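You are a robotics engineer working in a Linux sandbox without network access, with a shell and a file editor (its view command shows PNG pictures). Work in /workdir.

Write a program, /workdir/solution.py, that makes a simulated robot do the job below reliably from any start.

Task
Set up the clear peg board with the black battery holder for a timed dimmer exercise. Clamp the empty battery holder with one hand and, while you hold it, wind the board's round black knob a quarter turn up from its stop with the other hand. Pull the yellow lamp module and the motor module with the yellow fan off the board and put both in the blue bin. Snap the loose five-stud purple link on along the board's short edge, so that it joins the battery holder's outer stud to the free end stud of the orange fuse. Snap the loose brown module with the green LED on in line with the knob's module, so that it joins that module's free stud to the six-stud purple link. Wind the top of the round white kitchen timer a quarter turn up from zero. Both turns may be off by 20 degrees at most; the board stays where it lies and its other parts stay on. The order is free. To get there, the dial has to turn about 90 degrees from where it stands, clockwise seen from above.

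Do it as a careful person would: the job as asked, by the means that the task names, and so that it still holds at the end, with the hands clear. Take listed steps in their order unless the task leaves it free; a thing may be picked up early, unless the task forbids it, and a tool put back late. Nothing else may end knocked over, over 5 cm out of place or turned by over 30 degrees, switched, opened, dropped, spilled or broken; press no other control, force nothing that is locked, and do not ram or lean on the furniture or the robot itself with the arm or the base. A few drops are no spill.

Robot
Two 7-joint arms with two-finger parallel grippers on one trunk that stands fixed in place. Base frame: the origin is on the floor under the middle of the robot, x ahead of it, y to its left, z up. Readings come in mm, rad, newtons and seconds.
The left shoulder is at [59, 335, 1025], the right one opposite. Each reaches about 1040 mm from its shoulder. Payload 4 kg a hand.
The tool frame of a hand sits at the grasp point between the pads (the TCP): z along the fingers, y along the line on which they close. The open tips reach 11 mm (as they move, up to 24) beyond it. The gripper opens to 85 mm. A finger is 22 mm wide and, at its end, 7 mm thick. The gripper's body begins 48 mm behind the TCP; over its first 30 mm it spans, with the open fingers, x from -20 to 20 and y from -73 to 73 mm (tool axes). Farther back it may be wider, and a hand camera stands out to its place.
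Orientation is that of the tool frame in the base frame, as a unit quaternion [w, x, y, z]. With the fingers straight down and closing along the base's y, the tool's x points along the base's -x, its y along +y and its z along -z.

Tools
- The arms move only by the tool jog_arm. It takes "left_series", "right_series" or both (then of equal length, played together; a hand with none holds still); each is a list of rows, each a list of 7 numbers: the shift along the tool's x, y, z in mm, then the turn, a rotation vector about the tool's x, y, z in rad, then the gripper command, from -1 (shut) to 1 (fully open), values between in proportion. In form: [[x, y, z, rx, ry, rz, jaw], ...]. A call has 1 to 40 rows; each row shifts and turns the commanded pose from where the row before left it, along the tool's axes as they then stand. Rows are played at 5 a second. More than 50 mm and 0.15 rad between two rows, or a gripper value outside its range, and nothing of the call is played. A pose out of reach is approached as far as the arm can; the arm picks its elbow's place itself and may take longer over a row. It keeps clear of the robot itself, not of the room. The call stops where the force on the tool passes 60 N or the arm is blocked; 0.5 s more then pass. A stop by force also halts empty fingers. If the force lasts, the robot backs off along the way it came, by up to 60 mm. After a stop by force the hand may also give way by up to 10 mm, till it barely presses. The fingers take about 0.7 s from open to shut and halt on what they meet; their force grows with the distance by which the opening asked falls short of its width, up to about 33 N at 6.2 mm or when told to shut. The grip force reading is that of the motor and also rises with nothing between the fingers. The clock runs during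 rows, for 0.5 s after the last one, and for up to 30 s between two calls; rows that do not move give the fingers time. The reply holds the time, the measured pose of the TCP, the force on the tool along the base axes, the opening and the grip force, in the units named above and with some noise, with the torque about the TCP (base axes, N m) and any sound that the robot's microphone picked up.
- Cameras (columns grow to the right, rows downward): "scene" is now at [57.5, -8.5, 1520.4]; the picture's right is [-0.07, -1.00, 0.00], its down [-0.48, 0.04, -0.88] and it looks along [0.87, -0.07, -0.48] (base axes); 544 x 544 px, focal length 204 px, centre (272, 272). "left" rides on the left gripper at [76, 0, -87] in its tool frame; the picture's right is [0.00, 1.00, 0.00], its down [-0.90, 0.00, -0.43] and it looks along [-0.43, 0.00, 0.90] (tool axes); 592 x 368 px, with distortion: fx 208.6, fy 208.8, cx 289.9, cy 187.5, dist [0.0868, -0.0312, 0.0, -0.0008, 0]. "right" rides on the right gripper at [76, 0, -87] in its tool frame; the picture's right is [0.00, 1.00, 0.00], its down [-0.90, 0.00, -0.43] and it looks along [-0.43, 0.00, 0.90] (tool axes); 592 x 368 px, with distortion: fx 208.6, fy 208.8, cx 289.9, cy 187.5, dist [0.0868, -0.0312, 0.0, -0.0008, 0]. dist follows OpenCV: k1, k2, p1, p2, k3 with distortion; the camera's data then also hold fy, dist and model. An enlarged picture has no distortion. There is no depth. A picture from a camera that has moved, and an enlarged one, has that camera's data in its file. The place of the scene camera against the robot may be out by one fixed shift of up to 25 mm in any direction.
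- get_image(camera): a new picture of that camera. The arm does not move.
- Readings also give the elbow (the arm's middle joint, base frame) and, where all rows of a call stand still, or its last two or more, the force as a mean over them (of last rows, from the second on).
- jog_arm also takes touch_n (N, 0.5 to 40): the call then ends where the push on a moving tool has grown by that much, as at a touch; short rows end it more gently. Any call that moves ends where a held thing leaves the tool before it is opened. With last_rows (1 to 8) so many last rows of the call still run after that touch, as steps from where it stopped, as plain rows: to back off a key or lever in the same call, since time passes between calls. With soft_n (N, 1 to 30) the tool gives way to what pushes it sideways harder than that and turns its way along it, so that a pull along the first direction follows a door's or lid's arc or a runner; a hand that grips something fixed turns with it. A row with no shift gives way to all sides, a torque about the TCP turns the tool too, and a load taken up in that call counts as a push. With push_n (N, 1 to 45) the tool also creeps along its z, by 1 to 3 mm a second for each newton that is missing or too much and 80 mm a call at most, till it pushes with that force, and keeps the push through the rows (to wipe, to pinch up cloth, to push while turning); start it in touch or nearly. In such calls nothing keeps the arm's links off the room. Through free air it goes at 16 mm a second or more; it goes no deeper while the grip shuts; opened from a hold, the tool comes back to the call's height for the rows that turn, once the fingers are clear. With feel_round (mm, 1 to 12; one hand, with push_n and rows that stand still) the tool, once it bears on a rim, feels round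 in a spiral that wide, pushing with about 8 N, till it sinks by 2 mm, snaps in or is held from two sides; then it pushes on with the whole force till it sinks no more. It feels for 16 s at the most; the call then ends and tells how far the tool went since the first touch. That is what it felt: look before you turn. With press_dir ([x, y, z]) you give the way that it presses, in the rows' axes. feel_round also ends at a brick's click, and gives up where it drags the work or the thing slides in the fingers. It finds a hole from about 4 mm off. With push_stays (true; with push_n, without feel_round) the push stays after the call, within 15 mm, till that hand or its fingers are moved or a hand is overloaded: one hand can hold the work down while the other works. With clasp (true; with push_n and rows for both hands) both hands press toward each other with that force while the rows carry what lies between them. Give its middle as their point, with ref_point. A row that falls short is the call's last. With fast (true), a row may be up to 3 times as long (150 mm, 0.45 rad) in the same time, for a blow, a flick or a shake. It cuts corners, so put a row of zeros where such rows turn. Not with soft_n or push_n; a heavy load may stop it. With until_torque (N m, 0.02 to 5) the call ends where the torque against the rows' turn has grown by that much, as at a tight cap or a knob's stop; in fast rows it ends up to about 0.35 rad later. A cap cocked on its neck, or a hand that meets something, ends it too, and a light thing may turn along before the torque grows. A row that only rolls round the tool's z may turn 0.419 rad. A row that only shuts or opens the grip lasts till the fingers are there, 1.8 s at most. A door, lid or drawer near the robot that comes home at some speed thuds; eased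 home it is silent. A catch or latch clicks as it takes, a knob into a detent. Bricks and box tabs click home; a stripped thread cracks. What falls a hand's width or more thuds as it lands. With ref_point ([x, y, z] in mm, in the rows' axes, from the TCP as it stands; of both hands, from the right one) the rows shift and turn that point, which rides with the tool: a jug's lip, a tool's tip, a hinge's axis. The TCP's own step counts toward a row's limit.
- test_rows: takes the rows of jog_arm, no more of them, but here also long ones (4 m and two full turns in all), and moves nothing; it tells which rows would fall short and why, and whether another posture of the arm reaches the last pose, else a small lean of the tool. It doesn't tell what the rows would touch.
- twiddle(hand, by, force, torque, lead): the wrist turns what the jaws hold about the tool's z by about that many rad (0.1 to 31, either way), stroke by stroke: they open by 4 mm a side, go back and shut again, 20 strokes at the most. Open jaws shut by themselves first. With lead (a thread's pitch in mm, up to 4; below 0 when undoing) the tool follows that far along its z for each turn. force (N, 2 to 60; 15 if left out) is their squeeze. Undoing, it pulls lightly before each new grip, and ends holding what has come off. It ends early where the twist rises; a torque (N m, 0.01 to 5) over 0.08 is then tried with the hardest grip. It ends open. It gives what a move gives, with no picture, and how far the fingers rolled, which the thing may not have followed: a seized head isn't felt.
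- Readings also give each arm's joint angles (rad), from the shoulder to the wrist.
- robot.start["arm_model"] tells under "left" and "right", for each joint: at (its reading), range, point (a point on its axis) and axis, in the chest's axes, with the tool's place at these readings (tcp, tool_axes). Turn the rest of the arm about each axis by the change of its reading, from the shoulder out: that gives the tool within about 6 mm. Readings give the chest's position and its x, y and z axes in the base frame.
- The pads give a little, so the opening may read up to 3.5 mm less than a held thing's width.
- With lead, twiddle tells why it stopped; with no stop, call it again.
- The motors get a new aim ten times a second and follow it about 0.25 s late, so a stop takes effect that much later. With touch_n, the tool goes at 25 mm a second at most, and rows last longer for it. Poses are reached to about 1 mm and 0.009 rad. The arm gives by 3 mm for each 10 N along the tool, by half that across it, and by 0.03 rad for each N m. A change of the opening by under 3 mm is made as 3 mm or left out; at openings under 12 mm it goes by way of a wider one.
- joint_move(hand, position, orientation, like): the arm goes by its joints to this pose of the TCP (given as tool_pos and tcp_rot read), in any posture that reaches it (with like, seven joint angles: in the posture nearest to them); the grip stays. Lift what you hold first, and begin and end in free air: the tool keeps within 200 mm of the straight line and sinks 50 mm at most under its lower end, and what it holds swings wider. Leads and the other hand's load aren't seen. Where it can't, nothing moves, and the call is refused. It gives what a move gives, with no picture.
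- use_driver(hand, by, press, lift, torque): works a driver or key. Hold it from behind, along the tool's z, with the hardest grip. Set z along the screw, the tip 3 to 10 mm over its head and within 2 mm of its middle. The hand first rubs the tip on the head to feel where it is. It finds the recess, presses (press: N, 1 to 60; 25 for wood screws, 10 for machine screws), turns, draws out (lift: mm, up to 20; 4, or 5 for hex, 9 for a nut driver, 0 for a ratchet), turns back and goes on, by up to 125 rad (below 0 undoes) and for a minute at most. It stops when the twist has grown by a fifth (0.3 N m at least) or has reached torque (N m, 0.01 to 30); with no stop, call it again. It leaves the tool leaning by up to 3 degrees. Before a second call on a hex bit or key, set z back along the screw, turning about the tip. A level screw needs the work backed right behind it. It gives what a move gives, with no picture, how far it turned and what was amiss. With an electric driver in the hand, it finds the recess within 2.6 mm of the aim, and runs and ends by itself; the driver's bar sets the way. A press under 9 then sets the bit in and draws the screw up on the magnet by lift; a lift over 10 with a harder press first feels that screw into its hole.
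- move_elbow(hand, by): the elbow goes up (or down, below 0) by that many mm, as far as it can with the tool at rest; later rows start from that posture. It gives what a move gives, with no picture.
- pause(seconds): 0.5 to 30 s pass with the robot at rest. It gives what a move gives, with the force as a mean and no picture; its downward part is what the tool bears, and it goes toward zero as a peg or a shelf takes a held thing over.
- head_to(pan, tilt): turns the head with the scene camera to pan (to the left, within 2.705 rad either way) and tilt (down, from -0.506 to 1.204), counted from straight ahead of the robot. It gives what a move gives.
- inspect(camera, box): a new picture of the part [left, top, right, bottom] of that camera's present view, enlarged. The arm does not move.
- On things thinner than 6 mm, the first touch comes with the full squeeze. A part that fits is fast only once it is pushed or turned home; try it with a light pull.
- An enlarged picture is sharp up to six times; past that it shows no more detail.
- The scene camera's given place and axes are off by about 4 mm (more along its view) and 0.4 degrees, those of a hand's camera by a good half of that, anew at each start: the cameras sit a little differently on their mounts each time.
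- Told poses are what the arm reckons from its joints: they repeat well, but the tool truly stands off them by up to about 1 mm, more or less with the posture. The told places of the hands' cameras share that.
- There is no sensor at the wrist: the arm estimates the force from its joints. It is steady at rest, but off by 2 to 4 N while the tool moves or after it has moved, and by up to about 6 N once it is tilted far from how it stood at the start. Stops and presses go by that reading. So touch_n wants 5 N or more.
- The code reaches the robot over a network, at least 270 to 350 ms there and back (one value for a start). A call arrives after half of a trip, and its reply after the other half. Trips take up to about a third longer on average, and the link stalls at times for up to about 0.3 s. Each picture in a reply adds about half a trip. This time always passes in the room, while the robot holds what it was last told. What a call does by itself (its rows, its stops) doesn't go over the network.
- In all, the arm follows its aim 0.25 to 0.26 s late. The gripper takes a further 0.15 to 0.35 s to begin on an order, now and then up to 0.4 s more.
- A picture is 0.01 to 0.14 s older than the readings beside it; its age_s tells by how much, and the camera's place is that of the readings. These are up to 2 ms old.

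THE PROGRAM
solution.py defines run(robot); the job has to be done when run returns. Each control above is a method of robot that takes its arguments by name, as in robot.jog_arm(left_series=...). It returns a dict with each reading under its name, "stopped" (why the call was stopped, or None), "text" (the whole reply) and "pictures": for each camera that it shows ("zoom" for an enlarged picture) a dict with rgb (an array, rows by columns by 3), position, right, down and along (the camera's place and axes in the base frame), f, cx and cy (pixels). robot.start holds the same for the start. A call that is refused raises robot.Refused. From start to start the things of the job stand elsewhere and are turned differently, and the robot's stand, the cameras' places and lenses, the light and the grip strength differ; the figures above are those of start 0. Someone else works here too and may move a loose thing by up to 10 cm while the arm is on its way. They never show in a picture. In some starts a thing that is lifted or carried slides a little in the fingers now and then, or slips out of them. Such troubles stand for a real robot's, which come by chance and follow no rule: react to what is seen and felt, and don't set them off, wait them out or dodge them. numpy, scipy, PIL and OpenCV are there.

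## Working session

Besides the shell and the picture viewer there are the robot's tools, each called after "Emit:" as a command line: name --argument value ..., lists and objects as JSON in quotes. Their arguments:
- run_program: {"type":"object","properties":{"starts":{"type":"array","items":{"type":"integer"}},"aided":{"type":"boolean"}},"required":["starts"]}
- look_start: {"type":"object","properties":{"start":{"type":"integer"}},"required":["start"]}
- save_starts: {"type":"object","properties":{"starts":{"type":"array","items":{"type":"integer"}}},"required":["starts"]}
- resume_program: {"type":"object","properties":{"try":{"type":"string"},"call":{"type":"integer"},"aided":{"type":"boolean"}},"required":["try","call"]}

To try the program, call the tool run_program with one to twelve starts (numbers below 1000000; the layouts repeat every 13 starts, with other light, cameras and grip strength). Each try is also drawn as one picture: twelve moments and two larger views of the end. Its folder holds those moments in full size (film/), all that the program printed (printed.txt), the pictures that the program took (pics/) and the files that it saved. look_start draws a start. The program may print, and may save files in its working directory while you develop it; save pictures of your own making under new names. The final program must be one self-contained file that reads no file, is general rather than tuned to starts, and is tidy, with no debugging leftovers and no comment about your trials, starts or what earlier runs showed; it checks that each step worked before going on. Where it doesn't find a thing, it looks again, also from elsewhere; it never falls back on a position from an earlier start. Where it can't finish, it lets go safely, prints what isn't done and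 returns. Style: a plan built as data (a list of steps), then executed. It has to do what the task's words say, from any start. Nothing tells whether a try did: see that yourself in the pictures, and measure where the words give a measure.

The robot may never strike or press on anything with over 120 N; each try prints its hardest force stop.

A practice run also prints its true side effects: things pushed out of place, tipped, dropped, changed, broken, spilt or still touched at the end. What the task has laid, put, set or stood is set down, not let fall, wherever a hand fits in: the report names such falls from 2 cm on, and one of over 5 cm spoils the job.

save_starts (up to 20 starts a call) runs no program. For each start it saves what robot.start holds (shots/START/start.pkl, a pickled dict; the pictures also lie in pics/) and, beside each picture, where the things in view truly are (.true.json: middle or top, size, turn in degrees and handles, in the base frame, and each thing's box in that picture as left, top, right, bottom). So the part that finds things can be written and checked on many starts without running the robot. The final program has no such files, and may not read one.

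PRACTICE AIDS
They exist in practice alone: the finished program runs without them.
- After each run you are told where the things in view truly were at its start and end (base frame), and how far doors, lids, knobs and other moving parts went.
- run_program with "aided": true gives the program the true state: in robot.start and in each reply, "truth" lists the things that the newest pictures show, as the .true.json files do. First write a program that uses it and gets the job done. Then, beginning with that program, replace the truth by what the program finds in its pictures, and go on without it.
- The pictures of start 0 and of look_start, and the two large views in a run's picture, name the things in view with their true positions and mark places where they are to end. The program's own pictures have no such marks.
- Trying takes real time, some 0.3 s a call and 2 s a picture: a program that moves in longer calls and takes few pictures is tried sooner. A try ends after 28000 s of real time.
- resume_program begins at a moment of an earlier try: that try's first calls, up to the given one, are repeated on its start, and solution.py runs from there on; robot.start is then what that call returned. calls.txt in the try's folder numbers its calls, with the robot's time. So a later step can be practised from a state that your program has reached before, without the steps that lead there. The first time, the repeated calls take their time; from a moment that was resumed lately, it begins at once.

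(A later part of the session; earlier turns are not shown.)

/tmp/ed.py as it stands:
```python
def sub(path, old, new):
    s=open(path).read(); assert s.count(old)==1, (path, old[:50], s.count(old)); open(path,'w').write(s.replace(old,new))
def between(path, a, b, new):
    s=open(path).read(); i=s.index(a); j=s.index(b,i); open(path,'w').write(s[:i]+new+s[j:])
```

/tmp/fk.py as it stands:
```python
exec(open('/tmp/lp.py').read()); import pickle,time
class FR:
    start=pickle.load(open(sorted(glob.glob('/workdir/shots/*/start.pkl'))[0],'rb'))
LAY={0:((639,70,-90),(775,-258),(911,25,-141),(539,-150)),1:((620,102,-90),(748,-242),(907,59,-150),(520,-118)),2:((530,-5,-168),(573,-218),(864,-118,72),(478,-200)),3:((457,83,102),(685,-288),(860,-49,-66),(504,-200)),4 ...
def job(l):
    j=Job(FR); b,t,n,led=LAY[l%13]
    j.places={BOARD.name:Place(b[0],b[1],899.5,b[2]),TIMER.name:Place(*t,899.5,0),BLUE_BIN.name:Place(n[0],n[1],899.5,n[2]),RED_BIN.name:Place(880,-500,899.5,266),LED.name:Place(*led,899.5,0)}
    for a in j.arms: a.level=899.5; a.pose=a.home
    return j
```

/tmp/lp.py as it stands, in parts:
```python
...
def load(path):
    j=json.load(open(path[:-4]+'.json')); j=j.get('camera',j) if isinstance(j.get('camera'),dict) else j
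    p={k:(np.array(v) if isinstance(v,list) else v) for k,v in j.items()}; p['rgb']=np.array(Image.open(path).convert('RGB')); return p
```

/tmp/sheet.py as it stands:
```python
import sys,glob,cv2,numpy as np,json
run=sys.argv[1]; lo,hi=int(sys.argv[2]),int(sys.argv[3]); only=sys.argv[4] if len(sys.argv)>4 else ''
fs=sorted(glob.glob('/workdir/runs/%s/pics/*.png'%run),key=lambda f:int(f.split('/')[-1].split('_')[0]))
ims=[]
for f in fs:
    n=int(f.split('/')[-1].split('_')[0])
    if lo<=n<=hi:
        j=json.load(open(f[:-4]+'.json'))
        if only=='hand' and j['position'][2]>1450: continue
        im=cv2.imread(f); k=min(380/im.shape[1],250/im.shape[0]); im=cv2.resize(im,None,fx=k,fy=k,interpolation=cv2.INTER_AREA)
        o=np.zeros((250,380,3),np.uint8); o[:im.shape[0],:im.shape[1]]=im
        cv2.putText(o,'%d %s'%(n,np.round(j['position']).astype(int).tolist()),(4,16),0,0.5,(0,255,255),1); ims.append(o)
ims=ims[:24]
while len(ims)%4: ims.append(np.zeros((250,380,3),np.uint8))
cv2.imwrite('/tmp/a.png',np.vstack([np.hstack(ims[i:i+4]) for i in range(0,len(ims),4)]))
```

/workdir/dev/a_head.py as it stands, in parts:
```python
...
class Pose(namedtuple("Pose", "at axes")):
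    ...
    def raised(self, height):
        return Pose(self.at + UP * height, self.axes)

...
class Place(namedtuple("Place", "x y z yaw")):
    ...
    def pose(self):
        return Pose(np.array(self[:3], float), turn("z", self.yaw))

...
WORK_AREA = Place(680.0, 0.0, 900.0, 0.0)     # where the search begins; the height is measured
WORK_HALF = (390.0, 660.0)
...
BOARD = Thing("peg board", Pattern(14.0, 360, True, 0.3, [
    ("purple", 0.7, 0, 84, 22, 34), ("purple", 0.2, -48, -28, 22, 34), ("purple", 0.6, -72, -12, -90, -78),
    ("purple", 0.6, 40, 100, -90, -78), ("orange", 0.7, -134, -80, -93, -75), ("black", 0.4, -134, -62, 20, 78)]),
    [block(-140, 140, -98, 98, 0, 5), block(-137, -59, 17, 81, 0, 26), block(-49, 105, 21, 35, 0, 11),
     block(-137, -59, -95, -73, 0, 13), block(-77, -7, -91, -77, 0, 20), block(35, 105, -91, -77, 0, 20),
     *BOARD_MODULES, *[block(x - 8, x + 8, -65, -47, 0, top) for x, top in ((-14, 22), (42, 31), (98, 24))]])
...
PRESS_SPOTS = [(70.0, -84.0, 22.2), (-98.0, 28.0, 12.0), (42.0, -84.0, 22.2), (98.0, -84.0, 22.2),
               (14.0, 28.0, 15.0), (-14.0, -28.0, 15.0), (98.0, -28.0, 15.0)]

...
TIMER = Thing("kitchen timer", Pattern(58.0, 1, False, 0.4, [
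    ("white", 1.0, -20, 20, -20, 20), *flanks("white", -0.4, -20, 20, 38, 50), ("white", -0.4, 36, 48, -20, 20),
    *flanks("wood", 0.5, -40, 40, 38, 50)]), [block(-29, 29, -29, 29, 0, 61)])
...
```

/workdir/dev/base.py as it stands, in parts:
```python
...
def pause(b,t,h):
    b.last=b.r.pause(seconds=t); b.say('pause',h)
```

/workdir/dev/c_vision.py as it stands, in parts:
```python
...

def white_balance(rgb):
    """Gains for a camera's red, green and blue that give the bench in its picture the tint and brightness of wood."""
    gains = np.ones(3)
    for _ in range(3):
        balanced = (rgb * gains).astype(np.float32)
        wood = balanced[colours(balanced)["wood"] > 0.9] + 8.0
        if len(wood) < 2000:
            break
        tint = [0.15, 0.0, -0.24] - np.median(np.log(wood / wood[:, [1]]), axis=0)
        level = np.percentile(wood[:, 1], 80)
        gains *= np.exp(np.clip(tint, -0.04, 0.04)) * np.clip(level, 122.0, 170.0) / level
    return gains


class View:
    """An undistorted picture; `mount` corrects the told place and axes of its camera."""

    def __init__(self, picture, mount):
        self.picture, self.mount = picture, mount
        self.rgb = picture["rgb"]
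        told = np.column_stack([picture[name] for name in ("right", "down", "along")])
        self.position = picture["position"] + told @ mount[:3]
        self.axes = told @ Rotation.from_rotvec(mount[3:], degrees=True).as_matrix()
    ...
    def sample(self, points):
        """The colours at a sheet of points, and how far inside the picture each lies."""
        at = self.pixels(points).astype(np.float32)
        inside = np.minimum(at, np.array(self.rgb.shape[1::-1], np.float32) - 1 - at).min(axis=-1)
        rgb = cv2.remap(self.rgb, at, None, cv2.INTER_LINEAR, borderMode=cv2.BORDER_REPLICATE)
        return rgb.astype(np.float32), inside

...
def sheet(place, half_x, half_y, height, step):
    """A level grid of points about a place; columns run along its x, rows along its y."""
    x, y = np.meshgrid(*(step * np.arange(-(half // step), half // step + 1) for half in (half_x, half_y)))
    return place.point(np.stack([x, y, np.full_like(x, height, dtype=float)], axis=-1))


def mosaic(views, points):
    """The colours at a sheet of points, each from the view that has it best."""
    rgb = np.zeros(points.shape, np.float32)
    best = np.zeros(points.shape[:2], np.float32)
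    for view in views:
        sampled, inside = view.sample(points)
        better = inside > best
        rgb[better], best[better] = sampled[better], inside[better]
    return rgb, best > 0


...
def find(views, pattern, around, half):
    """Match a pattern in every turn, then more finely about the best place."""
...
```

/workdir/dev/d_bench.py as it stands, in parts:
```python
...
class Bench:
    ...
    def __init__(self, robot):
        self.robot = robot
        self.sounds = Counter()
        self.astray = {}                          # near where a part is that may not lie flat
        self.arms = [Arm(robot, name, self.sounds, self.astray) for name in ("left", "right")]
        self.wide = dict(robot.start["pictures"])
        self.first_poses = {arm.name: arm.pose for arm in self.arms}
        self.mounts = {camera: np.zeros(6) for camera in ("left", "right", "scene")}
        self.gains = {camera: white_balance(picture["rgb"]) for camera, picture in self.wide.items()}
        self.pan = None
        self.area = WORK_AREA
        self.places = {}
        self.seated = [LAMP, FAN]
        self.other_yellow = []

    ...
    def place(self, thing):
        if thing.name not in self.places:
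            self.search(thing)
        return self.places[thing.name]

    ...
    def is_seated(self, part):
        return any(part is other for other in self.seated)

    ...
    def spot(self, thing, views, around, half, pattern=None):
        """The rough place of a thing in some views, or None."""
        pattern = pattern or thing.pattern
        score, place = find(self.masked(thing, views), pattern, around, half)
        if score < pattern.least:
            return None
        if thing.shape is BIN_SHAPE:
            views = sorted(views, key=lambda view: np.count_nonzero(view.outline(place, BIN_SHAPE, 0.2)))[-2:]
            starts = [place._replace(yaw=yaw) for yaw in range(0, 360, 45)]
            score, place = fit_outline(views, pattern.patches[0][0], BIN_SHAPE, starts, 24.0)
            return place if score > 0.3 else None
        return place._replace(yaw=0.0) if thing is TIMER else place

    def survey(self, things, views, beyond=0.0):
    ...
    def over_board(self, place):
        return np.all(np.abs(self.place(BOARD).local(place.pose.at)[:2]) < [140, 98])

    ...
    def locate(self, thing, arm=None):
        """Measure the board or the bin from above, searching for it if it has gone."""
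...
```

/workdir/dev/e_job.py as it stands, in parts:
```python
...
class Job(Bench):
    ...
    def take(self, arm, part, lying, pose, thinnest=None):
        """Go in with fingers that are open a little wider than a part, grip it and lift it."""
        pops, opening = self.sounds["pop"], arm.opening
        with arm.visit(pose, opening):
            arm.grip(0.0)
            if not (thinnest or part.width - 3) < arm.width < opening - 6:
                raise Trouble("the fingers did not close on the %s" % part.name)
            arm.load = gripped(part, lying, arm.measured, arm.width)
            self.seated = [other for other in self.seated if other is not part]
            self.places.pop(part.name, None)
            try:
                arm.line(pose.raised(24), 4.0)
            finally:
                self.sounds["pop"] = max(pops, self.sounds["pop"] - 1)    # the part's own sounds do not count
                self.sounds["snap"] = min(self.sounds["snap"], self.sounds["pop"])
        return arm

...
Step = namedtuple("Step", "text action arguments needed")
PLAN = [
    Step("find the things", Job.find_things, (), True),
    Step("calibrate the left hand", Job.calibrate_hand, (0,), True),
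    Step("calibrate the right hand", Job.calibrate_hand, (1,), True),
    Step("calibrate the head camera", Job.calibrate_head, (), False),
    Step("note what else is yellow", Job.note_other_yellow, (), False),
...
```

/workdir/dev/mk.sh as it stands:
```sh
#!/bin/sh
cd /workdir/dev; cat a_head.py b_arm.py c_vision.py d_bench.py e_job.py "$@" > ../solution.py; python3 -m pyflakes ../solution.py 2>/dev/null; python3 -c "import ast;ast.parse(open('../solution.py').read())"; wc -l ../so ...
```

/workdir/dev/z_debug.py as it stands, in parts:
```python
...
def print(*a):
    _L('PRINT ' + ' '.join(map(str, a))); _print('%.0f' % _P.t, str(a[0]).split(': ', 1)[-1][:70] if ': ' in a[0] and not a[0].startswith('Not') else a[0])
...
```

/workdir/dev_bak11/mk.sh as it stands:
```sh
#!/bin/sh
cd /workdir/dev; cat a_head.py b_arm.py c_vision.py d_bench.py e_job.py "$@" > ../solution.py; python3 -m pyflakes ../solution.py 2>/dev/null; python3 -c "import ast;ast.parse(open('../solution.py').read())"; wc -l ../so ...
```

```bash
cd /workdir/dev && python3 - <<'E'
exec(open('/tmp/ed.py').read())
between('c_vision.py','def white_balance(rgb):','class View:','')
sub('c_vision.py','def mosaic(views, points):','''def white_balance(picture):
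    """Gains for a camera's red, green and blue that give the bench in its picture the tint and brightness of wood."""
    rgb, inside = View(picture, np.zeros(6)).sample(sheet(WORK_AREA, 260.0, 560.0, 0.0, 4.0))
    gains = np.ones(3)
    for within in (0.2, 0.12, 0.08):
        bench = rgb[inside > 0] * gains + 8.0
        off = np.log(bench / bench[:, [1]]) - [0.15, 0.0, -0.24]
        wood = (np.linalg.norm(off, axis=1) < within) & (bench[:, 1] > 40)
        if np.count_nonzero(wood) > 2000:
            level = np.percentile(bench[wood, 1], 80)
            gains *= np.exp(-np.median(off[wood], axis=0)) * np.clip(level, 122.0, 170.0) / level
    return gains


def mosaic(views, points):''')
sub('d_bench.py','white_balance(picture["rgb"])','white_balance(picture)')
sub('d_bench.py','''        return place._replace(yaw=0.0) if thing is TIMER else place
''','''        if thing is TIMER:                        # the board's pale modules may pass for it
            return None if BOARD.name in self.places and self.over_board(place) else place._replace(yaw=0.0)
        return place
''')
E
cat > /tmp/q55.py <<'E'
exec(open('/tmp/fk.py').read())
D=pickle.load(open('/tmp/starts.pkl','rb'))
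np.set_printoptions(precision=3,suppress=True)
for c in ('scene','left','right'):
    g=np.array([white_balance(d[c]) for d in D.values()]); print(c, np.percentile(np.column_stack([g[:,0]/g[:,1],g[:,2]/g[:,1],g[:,1]]),[0,50,100],axis=0).T.tolist())
for k in (8100,6015): print(k,white_balance(D[k]['scene']))
R='/workdir/runs/078_start8100/pics/'
g=white_balance(D[8100]['scene']); V=[]
for n in range(9,15):
    p=load(R+'%03d_zoom.png'%n); V.append(View(dict(p,rgb=(p['rgb']*g).astype(np.float32)),np.zeros(6)))
print(find(V,TIMER.pattern,WORK_AREA,WORK_HALF))
E
python3 /tmp/q55.py; python3 /tmp/sheet.py 078_start8100 64 200 hand
```

```text
scene [[0.9213044644017045, 0.9943915567826105, 1.1204145746507388], [0.9387431459548674, 1.0065377484315734, 1.0821277468553026], [1.0, 1.0, 1.8993908051748085]]
left [[0.9094793535125189, 0.9968035650221924, 1.0606866104770338], [0.9536679672939372, 1.006328829572098, 1.0959339149278113], [0.8855041191351799, 1.0, 1.0166666666666666]]
right [[0.8988196807449569, 0.9993764840063626, 1.1318983954880388], [0.9483346938056425, 1.0053231379262733, 1.0642171183249907], [0.895037415588116, 1.0, 1.0961241283393537]]
8100 [0.921 1.    1.066]
6015 [1.818 1.899 2.012]
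(1.0, Place(x=np.float64(746.0), y=np.float64(-267.0), z=900.0, yaw=np.float64(-4.5)))
```

View /tmp/a.png

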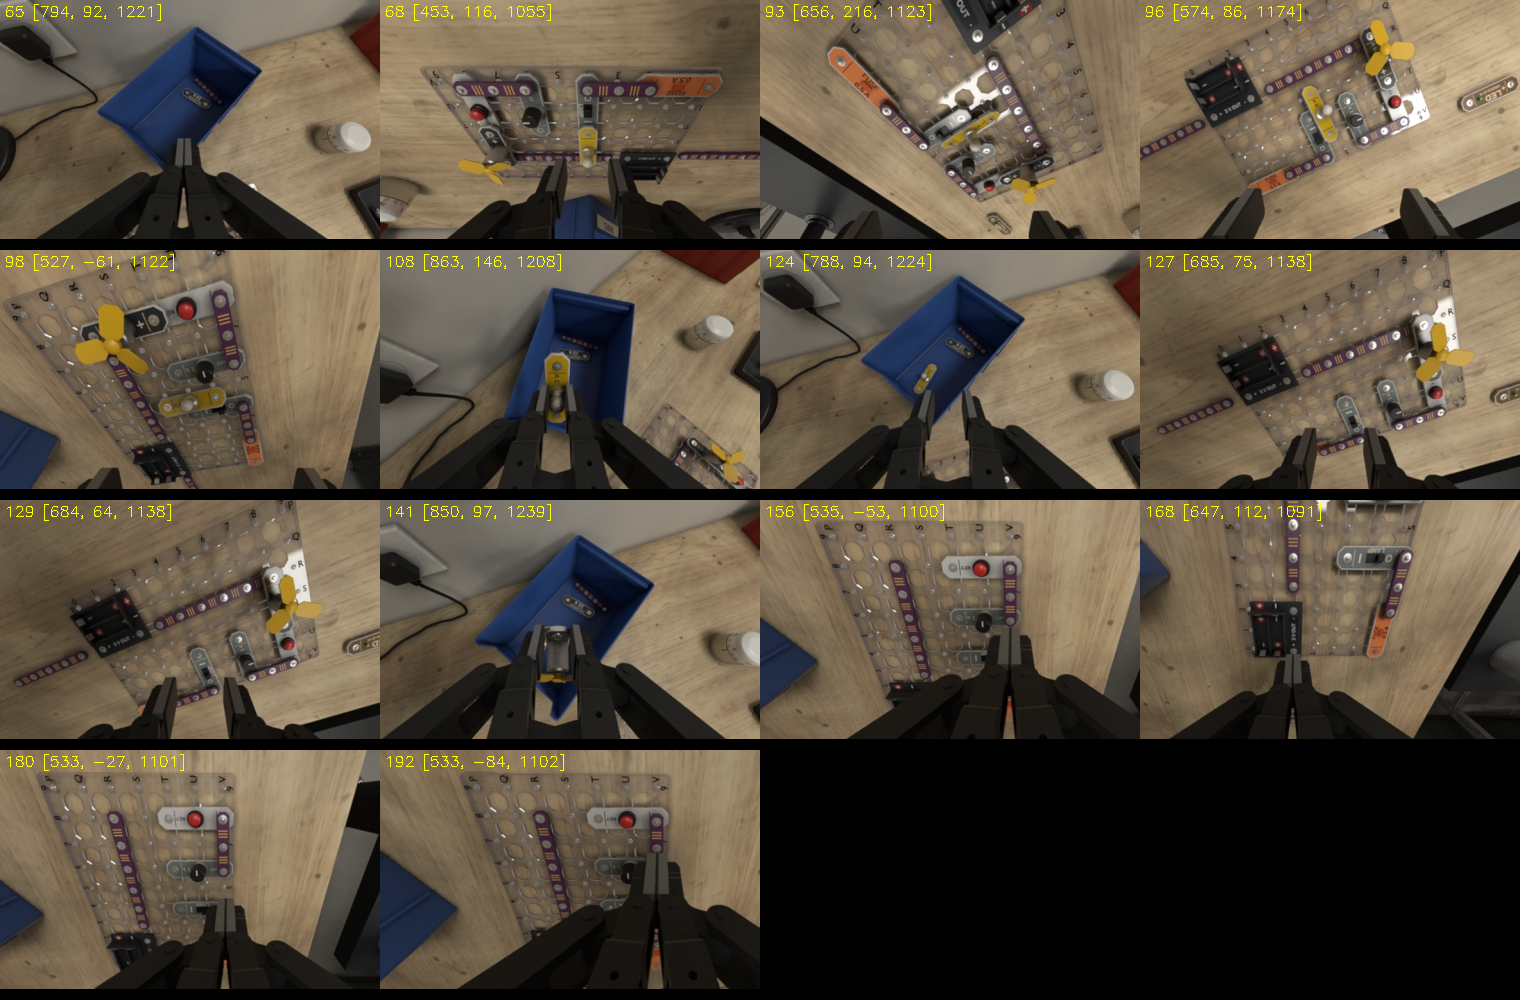

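```bash
cd /workdir/dev && cat > y_short.py <<'E'
del PLAN[7:-1]
E
./mk.sh z_debug.py y_short.py; sed -n 1,240p b_arm.py
```

```text
1911 ../solution.py


# ---------------------------------------------------------------- arms

UPPER_ARM, FOREARM, HAND = 420.7, 314.3, 309.5
STRETCH = 728.0                                   # farthest use of shoulder to wrist
ELBOW_LIMIT, WRIST_LIMIT, ROLL_LIMIT = 2.45, 1.99, 2.9   # rad, with a reserve
ELBOW_OUT = 0.2                                   # rad, the elbow's usual lean
HOME_JOINTS = [-0.53, -0.09, 0.0, 1.52, 0.0, 1.71, 0.52]
GUARD, TOUCH = 8.0, 5.0                           # N: an obstacle, a touch that is meant

# A held part, its pose in the tool frame, its width between the fingers, and the hand's pose when it took it.
Load = namedtuple("Load", "part hold width taken")


def fingertip(opening):
    """How far the fingers reach beyond the grasp point."""
    return float(np.interp(opening, [0, 35, 62, 85], [24.0, 23.3, 19.0, 11.0]))


def hand_points(opening):
    """Points on the outside of a hand, in its tool frame."""
    inner, tip = opening / 2, fingertip(opening)
    knuckle = np.linspace([17, inner + 33, -22], [17, 67 + 0.1 * opening, -74], 6)
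    finger = np.vstack([block(-11, 11, inner, inner + 9, tip - 8, tip, 12),
                        block(-11, 11, inner, inner + 13, -18, tip - 14, 14), knuckle, knuckle * [-1, 1, 1]])
    return np.vstack([finger, finger * [1, -1, 1], block(-20, 20, -42, 42, -105, -48, 21),
                      block(-55, -40, -16, 16, -121, -85, 16), block(66, 98, -13, 13, -117, -86, 32),
                      block(38, 76, -45, 45, -165, -143, 45), rings([(38, z) for z in range(-105, -250, -14)], 12)])


def gripped(part, lying, pose, width):
    """The load of a hand that shuts on a part at a pose; the pads centre the part and line it up."""
    hold = pose.inverse().times(lying)
    axis = np.argmax(np.abs(hold.axes[1]))
    across = hold.axes[:, axis]
    axes = Rotation.align_vectors([[0.0, np.sign(across[1]), 0.0]], [across])[0].as_matrix() @ hold.axes
    pinched = hold.local([0.0, 0.0, fingertip(width) - 3])
    if axis < 2:
        pinched[axis] = 0.0
    return Load(part, Pose(hold.point(pinched) * [1, 0, 1] - axes @ pinched, axes), width, pose)


class Arm:
    """One arm: its reach, its commanded pose and its moves."""

    def __init__(self, robot, name, sounds, astray):
        self.robot, self.name, self.sounds, self.astray = robot, name, sounds, astray
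        self.side = 1 if name == "left" else -1
        self.shoulder = np.array(robot.start["chest position"]) + [60.0, 330.0 * self.side, 0.0]
        self.home = Pose(self.shoulder + [240.0, 140.0 * self.side, 155.0], attitude(0.0))
        self.reading = robot.start
        self.pose = self.measured
        self.opening = 85.0
        self.level = WORK_AREA.z                  # the bench's height as this arm reckons it
        self.load = None

    @property
    def measured(self):
        w, x, y, z = self.reading[self.name + "_tcp_rot"]
        return Pose(np.array(self.reading[self.name + "_tool_pos"], float), Rotation.from_quat([x, y, z, w]).as_matrix())

    @property
    def width(self):
        return self.reading[self.name + "_width"]

    def body(self):
        """Points on the hand and on what it holds, in the tool frame."""
        if not self.load:
            return hand_points(self.opening)
        return np.vstack([hand_points(self.load.width), self.load.hold.point(np.vstack(self.load.part.shape))])

    def outward(self, point):
        return bearing(np.asarray(point)[:3] - self.shoulder)

    def leaned(self, axes, point, angle):
        """The axes leaned so that the fingers point away from the shoulder."""
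        heading = self.outward(point)
        return turn("z", heading) @ turn("y", -angle) @ turn("z", -heading) @ axes

    def elbow_and_wrist(self, pose):
        wrist = pose.backed(HAND).at
        span = np.linalg.norm(wrist - self.shoulder)
        if not 250.0 < span <= STRETCH:
            return None
        along = (wrist - self.shoulder) / span
        foot = (UPPER_ARM ** 2 - FOREARM ** 2 + span ** 2) / (2 * span)
        up = UP - along * along[2]
        up /= np.linalg.norm(up)
        out = math.cos(ELBOW_OUT) * up + math.sin(ELBOW_OUT) * self.side * np.cross(up, along)
        return self.shoulder + foot * along + math.sqrt(UPPER_ARM ** 2 - foot ** 2) * out, wrist

    def bends(self, pose):
        """The angles (rad) of elbow, wrist and roll for a pose; None beyond the stretch or by the desk lamp."""
        joints = self.elbow_and_wrist(pose)
        if joints is None or gap(np.vstack([np.linspace(*joints, 6), pose.backed(170).at]), DESK_LAMP) < 70:
            return None
        elbow, wrist = joints
        upper, fore = (elbow - self.shoulder) / UPPER_ARM, (wrist - elbow) / FOREARM
        x, y, z = fore @ pose.axes
        return math.acos(min(upper @ fore, 1.0)), math.acos(np.clip(z, -1.0, 1.0)), -math.atan2(y, x)

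    def reaches(self, *poses):
        """Whether the arm can go through these poses with no joint at its end."""
        bends = [self.bends(pose) for pose in poses]
        if None in bends:
            return False
        bends = np.unwrap(bends, axis=0)
        return bool(np.all(np.abs(bends) <= [ELBOW_LIMIT, WRIST_LIMIT, ROLL_LIMIT]))

    def spheres(self, pose):
        """The arm from its elbow on as centres and radii."""
        elbow, wrist = self.elbow_and_wrist(pose) or [pose.backed(HAND).at] * 2
        limb = np.vstack([np.linspace(elbow, wrist, 10), np.linspace(wrist, pose.backed(240).at, 3)])
        hand = pose.point(self.body())
        return np.vstack([limb, hand]), np.repeat([52.0, 0.0], [len(limb), len(hand)])

    def gap_to(self, other, other_pose, poses):
        """The least distance to the other arm along some poses of this one."""
        other_points, other_radii = other.spheres(other_pose)
        return min((cdist(points, other_points) - radii[:, None] - other_radii).min()
                   for points, radii in map(self.spheres, poses))

    def drawn_in(self, pose):
        """The pose, moved level toward the shoulder as far as the reach demands."""
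        toward = -turn("z", self.outward(pose.at))[:, 0]
        for distance in np.arange(0.0, 400.0, 4.0):
            trial = Pose(pose.at + toward * distance, pose.axes)
            bends = self.bends(trial)
            if bends is not None and bends[1] < WRIST_LIMIT:
                return trial
        return pose

    def route(self, goal, height):
        """Poses to the goal by way of `height`, turning the way that the wrist allows."""
        out, over = (self.drawn_in(pose.raised(max(0.0, height - pose.at[2]))) for pose in (self.pose, goal))
        swing = wrap(lean_and_heading(goal.axes)[1] - lean_and_heading(self.pose.axes)[1])
        routes = []
        for way in (swing, swing - math.copysign(360.0, swing)):
            poses = between(self.pose, out, 30.0) + between(out, over, 35.0, way) + between(over, goal, 30.0)
            poses = [self.drawn_in(pose) for pose in poses[:-1]] + [goal]
            rolls = np.unwrap([bends[2] for bends in map(self.bends, [self.pose] + poses) if bends])
            routes.append((abs(rolls[-1]) + 0.001 * abs(way), poses))
        return min(routes, key=first)[1]

    def rows(self, poses):
        jaw = float(np.clip(self.opening / 42.5 - 1.0, -1.0, 1.0))
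        rows = []
        for last, pose in zip([self.pose] + poses, poses):
            shift = last.local(pose.at)
            spin = Rotation.from_matrix(last.axes.T @ pose.axes).as_rotvec()
            count = max(1, math.ceil(max(np.linalg.norm(shift) / 48.0, np.linalg.norm(spin) / 0.145)))
            for part in range(count):
                back = Rotation.from_rotvec(-spin * part / count)
                rows.append([*map(float, back.apply(shift / count)), *map(float, spin / count), jaw])
        return rows

    def jog(self, rows, **options):
        self.reading = self.robot.jog_arm(**{self.name + "_series": rows}, **options)
        for line in self.reading["text"].splitlines():
            if line.startswith("heard"):
                self.sounds.update({sound: line.count(sound) for sound in ("pop", "snap")})
        return self.reading["stopped"]

    def follow(self, poses, **options):
        """Go through the poses. True if a touch that was asked for ended the move."""
        while poses:
            batch = poses[:30]
            while len(self.rows(batch)) > 40:
                batch.pop()
            stopped = self.jog(self.rows(batch), **options)
            short = "out of reach" in self.reading["text"]
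            self.pose = self.measured if stopped or short else batch[-1]
            if self.load and self.width < 2.5:
                part, self.load = self.load.part, None
                self.astray[part.name] = Place(*self.pose.at, 0.0)
                raise Trouble("the %s slipped out of the fingers" % part.name)
            if stopped and "as much as was asked" in stopped:
                return True
            if stopped and "left the tool" in stopped:
                nearest = np.argmin([np.linalg.norm(pose.at - self.pose.at) for pose in batch])
                poses = poses[min(nearest + 1, len(poses) - 1):]
            elif stopped:
                raise Trouble("the %s arm stopped: %s" % (self.name, stopped))
            elif np.linalg.norm(self.pose.at - batch[-1].at) > 4:
                raise OutOfReach("the %s arm fell short" % self.name)
            else:
                poses = poses[len(batch):]
        return False

    def untwist(self):
        """Go home by the joints, into the usual posture."""
        self.reading = self.robot.joint_move(
            hand=self.name, position=self.home.at.tolist(), orientation=[0.0, 1.0, 0.0, 0.0], like=HOME_JOINTS)
        self.pose = self.measured

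    def line(self, pose, step=20.0, **options):
        return self.follow(between(self.pose, pose, step), **options)

    def grip(self, *openings):
        """Take the fingers to each opening in turn: a halt just short of a thing spares it the jolt."""
        for self.opening in openings:
            self.follow([self.pose] * 2)

    def push(self, force, rows=None, **options):
        """Push along the fingers, standing still unless rows are given."""
        stopped = self.jog(rows or self.rows([self.pose] * 7), push_n=force, **options)
        self.pose = self.measured
        if stopped:
            raise Trouble("the %s arm stopped: %s" % (self.name, stopped))

    def feel(self, pose, force):
        """Go to a pose. True if something is in the way; a light touch has to repeat, for the reading jumps."""
        back, last = self.pose.at - pose.at, np.full(3, math.inf)
        for _ in range(4):
            if not self.line(pose, 5.0, touch_n=force) or np.linalg.norm(self.pose.at - pose.at) < 3:
                return False
            if force > TOUCH or np.linalg.norm(self.pose.at - last) < 3:
                break
            last = self.pose.at
            self.line(Pose(last + 5 * back / np.linalg.norm(back), self.pose.axes))
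        return True

    @contextmanager
    def visit(self, pose, opening, touch=False):
        """Go in to a pose, feeling for obstacles, and always come out again the same way.

        With `touch` the move may end early on something; the block is told whether it did.
        """
        outside = self.pose
        try:
            touched = self.feel(pose, TOUCH if touch else GUARD)
            if touched and not touch:
                raise Trouble("the %s hand met something on its way in" % self.name)
            yield touched
        finally:
            if not self.load and self.opening != opening:
                self.grip(opening)
            self.line(outside, 12.0)
            self.pose = self.measured
```

Emit:
run_program --starts '[8100]' --aided true

```text
start 8100: the program ran to its end; ended at 237 s after 97 calls; force stops 0; side effects: none; picture: runs/079_start8100/film.png
truly, at the start (base frame, mm): battery holder middle [669.0, 200.0, 915.0], turned -90.0 degrees; dimmer knob middle [564.0, 60.0, 924.0], turned to 0.0 degrees (shut 0.0, open 270.0); lamp module middle [620.0, 116.0, 928.0], turned -90.0 degrees; spares bin middle [907.0, 59.0, 962.0], turned -150.0 degrees; fan motor middle [620.0, 4.0, 929.0], turned -90.0 degrees; practice board middle [620.0, 102.0, 904.0], turned -90.0 degrees; dial middle [748.0, -242.0, 948.0], turned to 0.0 degrees (shut 0.0, open 355.0); green led module middle [520.0, -118.0, 906.0], turned 0.0 degrees; medium link middle [536.0, 144.0, 917.0], turned -90.0 degrees; fuse module middle [536.0, 200.0, 910.0], turned -90.0 degrees; medium link middle [536.0, 32.0, 917.0], turned -90.0 degrees; fan key middle [564.0, 4.0, 920.0], slid to -0.0 (shut 0.0, open 3.0); push key module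 middle [564.0, 4.0, 911.0], turned -90.0 degrees; fan middle [620.0, 4.0, 950.0], turned to -0.0 degrees (shut 0.0, open 360.0); battery middle [576.0, -246.0, 911.0], turned 0.0 degrees; lamp switch module middle [564.0, 116.0, 910.0], turned -90.0 degrees
truly, at the end (base frame, mm): battery holder middle [668.0, 199.0, 915.0], turned -90.0 degrees; dimmer knob middle [564.0, 59.0, 924.0], turned to 0.0 degrees (shut 0.0, open 270.0); lamp module middle [898.0, 125.0, 920.0], turned 80.0 degrees; spares bin middle [907.0, 59.0, 962.0], turned -150.0 degrees; fan motor middle [898.0, 81.0, 932.0], turned 69.0 degrees; practice board middle [620.0, 101.0, 904.0], turned -90.0 degrees; dial middle [748.0, -242.0, 948.0], turned to 0.0 degrees (shut 0.0, open 355.0); magnifying glass middle [498.0, 580.0, 909.0], turned -80.0 degrees; battery middle [570.0, -360.0, 911.0], turned -4.0 degrees; battery middle [586.0, -322.0, 911.0], turned 2.0 degrees; battery tray middle [578.0, -303.0, 910.0], turned 0.0 degrees; battery middle [585.0, -284.0, 911.0], turned 2.0 degrees; battery middle [576.0, -246.0, 911.0], turned 0.0 degrees; fuse module middle [536.0, 199.0, 910.0], turned -90.0 degrees; microfibre cloth middle [554.0, -716.0, 903.0], its own corners [[383.0, -552.0, 903.0], [392.0, -876.0, 904.0], [715.0, -873.0, 903.0], [706.0, -550.0, 905.0]], 100% lying open
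truly, parts that move: dimmer knob turns from 0 (shut) to 270 (open) degrees: 0 at the start, 0 to 0 on the way, 0 at the end; dial turns from 0 (shut) to 355 (open) degrees: 0 at the start, 0 to 0 on the way, 0 at the end; fan key slides from 0 (shut) to 3 (open) mm: -0 at the start, -0 to -0 on the way, -0 at the end; fan turns from 0 (shut) to 360 (open) degrees: -0 at the start, -0 to 58.2 on the way, 58.2 at the end; lamp switch slides from 0 (shut) to 6 (open) mm: 0 at the start, 0 to 0 on the way, 0 at the end; front bay spring slides from 0 (shut) to 3 (open) mm: -0 at the start, -0 to -0 on the way, -0 at the end; back bay spring slides from 0 (shut) to 3 (open) mm: -0 at the start, -0 to -0 on the way, -0 at the end
234 All steps are done.
sounds P@136 P@202
```

```bash
cd /workdir && cat > solution.py <<'E'
def run(robot):
    for line in robot.start["text"].splitlines():
        if line.startswith(("heard", "stopped", "left_tool", "left_width", "left_contact", "right_tool", "right_width", "right_contact")) or "stop" in line:
            print(line[:200])
    robot.get_image(camera="left")
    robot.inspect(camera="scene", box=[200, 130, 330, 260])
E
```

```text
(no output)
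```

Emit:
resume_program --try "078_start8100" --call 58

```text
start 8100: the program ran to its end; ended at 143 s after 2 calls; force stops 0; side effects: lamp module was let fall 3 cm into its place; picture: runs/080_start8100/film.png
truly, at the start (base frame, mm): battery holder middle [669.0, 200.0, 915.0], turned -90.0 degrees; dimmer knob middle [564.0, 60.0, 924.0], turned to 0.0 degrees (shut 0.0, open 270.0); lamp module middle [620.0, 116.0, 928.0], turned -90.0 degrees; spares bin middle [907.0, 59.0, 962.0], turned -150.0 degrees; fan motor middle [620.0, 4.0, 929.0], turned -90.0 degrees; practice board middle [620.0, 102.0, 904.0], turned -90.0 degrees; dial middle [748.0, -242.0, 948.0], turned to 0.0 degrees (shut 0.0, open 355.0); green led module middle [520.0, -118.0, 906.0], turned 0.0 degrees; medium link middle [536.0, 144.0, 917.0], turned -90.0 degrees; fuse module middle [536.0, 200.0, 910.0], turned -90.0 degrees; medium link middle [536.0, 32.0, 917.0], turned -90.0 degrees; fan key middle [564.0, 4.0, 920.0], slid to -0.0 (shut 0.0, open 3.0); push key module middle [564.0, 4.0, 911.0], turned -90.0 degrees; fan middle [620.0, 4.0, 950.0], turned to -0.0 degrees (shut 0.0, open 360.0); battery middle [576.0, -246.0, 911.0], turned 0.0 degrees; lamp switch module middle [564.0, 116.0, 910.0], turned -90.0 degrees
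truly, at the end (base frame, mm): battery holder middle [669.0, 200.0, 915.0], turned -90.0 degrees; dimmer knob middle [564.0, 60.0, 924.0], turned to 0.0 degrees (shut 0.0, open 270.0); lamp module middle [591.0, 93.0, 922.0], turned -90.0 degrees; spares bin middle [907.0, 59.0, 962.0], turned -150.0 degrees; fan motor middle [620.0, 4.0, 929.0], turned -90.0 degrees; practice board middle [620.0, 102.0, 904.0], turned -90.0 degrees; dial middle [748.0, -242.0, 948.0], turned to 0.0 degrees (shut 0.0, open 355.0); lamp switch middle [561.0, 116.0, 917.0], slid to -0.0 (shut 0.0, open 6.0); lamp switch module middle [564.0, 116.0, 910.0], turned -90.0 degrees; medium link middle [536.0, 144.0, 917.0], turned -90.0 degrees; dimmer module middle [564.0, 60.0, 911.0], turned -90.0 degrees; medium link middle [536.0, 32.0, 917.0], turned -90.0 degrees; fuse module middle [536.0, 200.0, 910.0], turned -90.0 degrees; six-stud link middle [648.0, 74.0, 910.0], turned -90.0 degrees; fan key middle [564.0, 4.0, 920.0], slid to -0.0 (shut 0.0, open 3.0); fan middle [620.0, 4.0, 950.0], turned to 0.0 degrees (shut 0.0, open 360.0)
truly, parts that move: dimmer knob turns from 0 (shut) to 270 (open) degrees: 0 at the start, 0 to 0 on the way, 0 at the end; dial turns from 0 (shut) to 355 (open) degrees: 0 at the start, 0 to 0 on the way, 0 at the end; fan key slides from 0 (shut) to 3 (open) mm: -0 at the start, -0 to -0 on the way, -0 at the end; fan turns from 0 (shut) to 360 (open) degrees: -0 at the start, -0 to -0 on the way, 0 at the end; lamp switch slides from 0 (shut) to 6 (open) mm: -0 at the start, -0 to -0 on the way, -0 at the end
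left_tool_pos: [564.4, 115.6, 985.1]
left_contact_force: [-1.4, 1.4, 1.3]
left_width: 0.0
right_tool_pos: [298.0, -469.3, 1178.9]
right_contact_force: [-1.2, -0.3, -1.7]
right_width: 0.0
stopped in row 3 (left hand): the held thing left the tool; the commanded pose is now the measured one
```

Emit:
resume_program --try "078_start8100" --call 82

```text
start 8100: the program ran to its end; ended at 206 s after 2 calls; force stops 0; side effects: lamp is still touched; lamp module was let fall 3 cm into its place; picture: runs/081_start8100/film.png
truly, at the start (base frame, mm): battery holder middle [669.0, 200.0, 915.0], turned -90.0 degrees; dimmer knob middle [564.0, 60.0, 924.0], turned to 0.0 degrees (shut 0.0, open 270.0); lamp module middle [620.0, 116.0, 928.0], turned -90.0 degrees; spares bin middle [907.0, 59.0, 962.0], turned -150.0 degrees; fan motor middle [620.0, 4.0, 929.0], turned -90.0 degrees; practice board middle [620.0, 102.0, 904.0], turned -90.0 degrees; dial middle [748.0, -242.0, 948.0], turned to 0.0 degrees (shut 0.0, open 355.0); green led module middle [520.0, -118.0, 906.0], turned 0.0 degrees; medium link middle [536.0, 144.0, 917.0], turned -90.0 degrees; fuse module middle [536.0, 200.0, 910.0], turned -90.0 degrees; medium link middle [536.0, 32.0, 917.0], turned -90.0 degrees; fan key middle [564.0, 4.0, 920.0], slid to -0.0 (shut 0.0, open 3.0); push key module middle [564.0, 4.0, 911.0], turned -90.0 degrees; fan middle [620.0, 4.0, 950.0], turned to -0.0 degrees (shut 0.0, open 360.0); battery middle [576.0, -246.0, 911.0], turned 0.0 degrees; lamp switch module middle [564.0, 116.0, 910.0], turned -90.0 degrees
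truly, at the end (base frame, mm): battery holder middle [669.0, 192.0, 915.0], turned -90.0 degrees; dimmer knob middle [564.0, 52.0, 924.0], turned to 0.0 degrees (shut 0.0, open 270.0); lamp module middle [591.0, 89.0, 925.0], turned -91.0 degrees; spares bin middle [907.0, 59.0, 962.0], turned -150.0 degrees; fan motor middle [620.0, -4.0, 929.0], turned -90.0 degrees; practice board middle [620.0, 94.0, 904.0], turned -90.0 degrees; dial middle [748.0, -242.0, 948.0], turned to 0.0 degrees (shut 0.0, open 355.0); lamp switch module middle [564.0, 108.0, 911.0], turned -90.0 degrees; dimmer module middle [564.0, 52.0, 911.0], turned -90.0 degrees; six-stud link middle [648.0, 66.0, 910.0], turned -90.0 degrees; medium link middle [536.0, 135.0, 920.0], turned -90.0 degrees; medium link middle [536.0, 23.0, 917.0], turned -90.0 degrees; fan middle [620.0, -4.0, 950.0], turned to -0.0 degrees (shut 0.0, open 360.0); fan key middle [564.0, -4.0, 920.0], slid to -0.0 (shut 0.0, open 3.0); push key module middle [564.0, -4.0, 911.0], turned -90.0 degrees; fuse module middle [536.0, 191.0, 910.0], turned -90.0 degrees
truly, parts that move: dimmer knob turns from 0 (shut) to 270 (open) degrees: 0 at the start, 0 to 0 on the way, 0 at the end; dial turns from 0 (shut) to 355 (open) degrees: 0 at the start, 0 to 0 on the way, 0 at the end; fan key slides from 0 (shut) to 3 (open) mm: -0 at the start, -0 to -0 on the way, -0 at the end; fan turns from 0 (shut) to 360 (open) degrees: -0 at the start, -0 to -0 on the way, -0 at the end; lamp switch slides from 0 (shut) to 6 (open) mm: -0 at the start, -0 to -0 on the way, 0 at the end; back bay spring slides from 0 (shut) to 3 (open) mm: -0 at the start, -0 to -0 on the way, -0 at the end
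left_tool_pos: [591.2, 88.6, 940.8]
left_contact_force: [0.7, 0.0, 4.6]
left_width: 16.1
right_tool_pos: [298.0, -469.0, 1179.0]
right_contact_force: [-0.7, -0.4, -0.7]
right_width: 0.0
heard: pop, pop
```

```bash
cd /workdir/dev && python3 - <<'E'
exec(open('/tmp/ed.py').read())
sub('a_head.py','''               (14.0, 28.0, 15.0), (-14.0, -28.0, 15.0), (98.0, -28.0, 15.0)]''','''               (-42.0, -84.0, 22.2), (-14.0, -28.0, 15.0), (14.0, 28.0, 15.0), (98.0, -28.0, 15.0),
               (-14.0, -84.0, 22.2), (-70.0, -84.0, 22.2), (-98.0, -84.0, 12.0)]''')
sub('e_job.py','''            self.seated = [other for other in self.seated if other is not part]
            self.places.pop(part.name, None)
            try:
                arm.line(pose.raised(24), 4.0)
            finally:
                self.sounds["pop"] = max(pops, self.sounds["pop"] - 1)    # the part's own sounds do not count
''','''            own = self.is_seated(part)
            self.seated = [other for other in self.seated if other is not part]
            self.places.pop(part.name, None)
            try:
                arm.line(pose.raised(24), 4.0)
            finally:
                self.sounds["pop"] = max(pops, self.sounds["pop"] - own)  # a seated part's own pop does not count
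''')
E
cat > y_res.py <<'E'
_run1 = run
class _Again:
    def __init__(s, robot):
        s.r = robot; s.Refused = robot.Refused
        s.start = dict(robot.pause(seconds=0.5)); s.start['pictures'] = {c: robot.get_image(camera=c)['pictures'][c] for c in ('left', 'right', 'scene')}
    def __getattr__(s, n): return getattr(s.r, n)
def _set(job):
    job.seated = []; job.sounds['pop'] += 2
PLAN[:] = [Step('set', _set, (), True)] + PLAN[:3] + [PLAN[8], Step('look', lambda job: job.locate(BOARD), (), False), PLAN[-1]]
def run(robot):
    _run1(_Again(robot))
E
./mk.sh z_debug.py y_res.py
```

```text
1923 ../solution.py
```

Emit:
resume_program --try "078_start8100" --call 126 --aided true

```text
start 8100: the program ran to its end; ended at 957 s after 326 calls; force stops 0; side effects: lamp module was let fall 3 cm into its place; picture: runs/082_start8100/film.png
truly, at the start (base frame, mm): battery holder middle [669.0, 200.0, 915.0], turned -90.0 degrees; dimmer knob middle [564.0, 60.0, 924.0], turned to 0.0 degrees (shut 0.0, open 270.0); lamp module middle [620.0, 116.0, 928.0], turned -90.0 degrees; spares bin middle [907.0, 59.0, 962.0], turned -150.0 degrees; fan motor middle [620.0, 4.0, 929.0], turned -90.0 degrees; practice board middle [620.0, 102.0, 904.0], turned -90.0 degrees; dial middle [748.0, -242.0, 948.0], turned to 0.0 degrees (shut 0.0, open 355.0); green led module middle [520.0, -118.0, 906.0], turned 0.0 degrees; medium link middle [536.0, 144.0, 917.0], turned -90.0 degrees; fuse module middle [536.0, 200.0, 910.0], turned -90.0 degrees; medium link middle [536.0, 32.0, 917.0], turned -90.0 degrees; fan key middle [564.0, 4.0, 920.0], slid to -0.0 (shut 0.0, open 3.0); push key module middle [564.0, 4.0, 911.0], turned -90.0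 degrees; fan middle [620.0, 4.0, 950.0], turned to -0.0 degrees (shut 0.0, open 360.0); battery middle [576.0, -246.0, 911.0], turned 0.0 degrees; lamp switch module middle [564.0, 116.0, 910.0], turned -90.0 degrees
truly, at the end (base frame, mm): battery holder middle [676.0, 188.0, 915.0], turned -91.0 degrees; dimmer knob middle [568.0, 50.0, 924.0], turned to 0.0 degrees (shut 0.0, open 270.0); spares bin middle [907.0, 59.0, 962.0], turned -150.0 degrees; practice board middle [625.0, 91.0, 904.0], turned -91.0 degrees; dial middle [748.0, -242.0, 948.0], turned to 0.0 degrees (shut 0.0, open 355.0); magnifying glass middle [498.0, 580.0, 909.0], turned -80.0 degrees; battery middle [570.0, -360.0, 911.0], turned -4.0 degrees; battery middle [586.0, -322.0, 911.0], turned 2.0 degrees; battery tray middle [578.0, -303.0, 910.0], turned 0.0 degrees; battery middle [585.0, -284.0, 911.0], turned 2.0 degrees; battery middle [576.0, -246.0, 911.0], turned 0.0 degrees; microfibre cloth middle [554.0, -716.0, 903.0], its own corners [[383.0, -552.0, 903.0], [392.0, -876.0, 904.0], [715.0, -873.0, 903.0], [706.0, -550.0, 905.0]], 100% lying open
truly, parts that move: dimmer knob turns from 0 (shut) to 270 (open) degrees: 0 at the start, 0 to 0 on the way, 0 at the end; dial turns from 0 (shut) to 355 (open) degrees: 0 at the start, 0 to 0 on the way, 0 at the end; fan key slides from 0 (shut) to 3 (open) mm: -0 at the start, -0 to -0 on the way, -0 at the end; fan turns from 0 (shut) to 360 (open) degrees: -0 at the start, -0 to 5.8 on the way, 5.8 at the end; lamp switch slides from 0 (shut) to 6 (open) mm: 0 at the start, 0 to 0 on the way, -0 at the end; back bay spring slides from 0 (shut) to 3 (open) mm: -0 at the start, -0 to -0 on the way, -0 at the end; left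 side bench drawer slides from 0 (shut) to 415 (open) mm: 0 at the start, 0 to 0 on the way, 0 at the end; front bay spring slides from 0 (shut) to 3 (open) mm: -0 at the start, -0 to -0 on the way, -0 at the end
644 a part was heard to come loose and does not snap back
916 a part was heard to come loose and does not snap back
920 a part was heard to come loose and does not snap back
920 a part was heard to come loose and does not snap back
920 a part was heard to come loose and does not snap back
920 a part was heard to come loose and does not snap back
920 a part was heard to come loose and does not snap back
957 Not done: see that the board's own parts are fast
sounds
```

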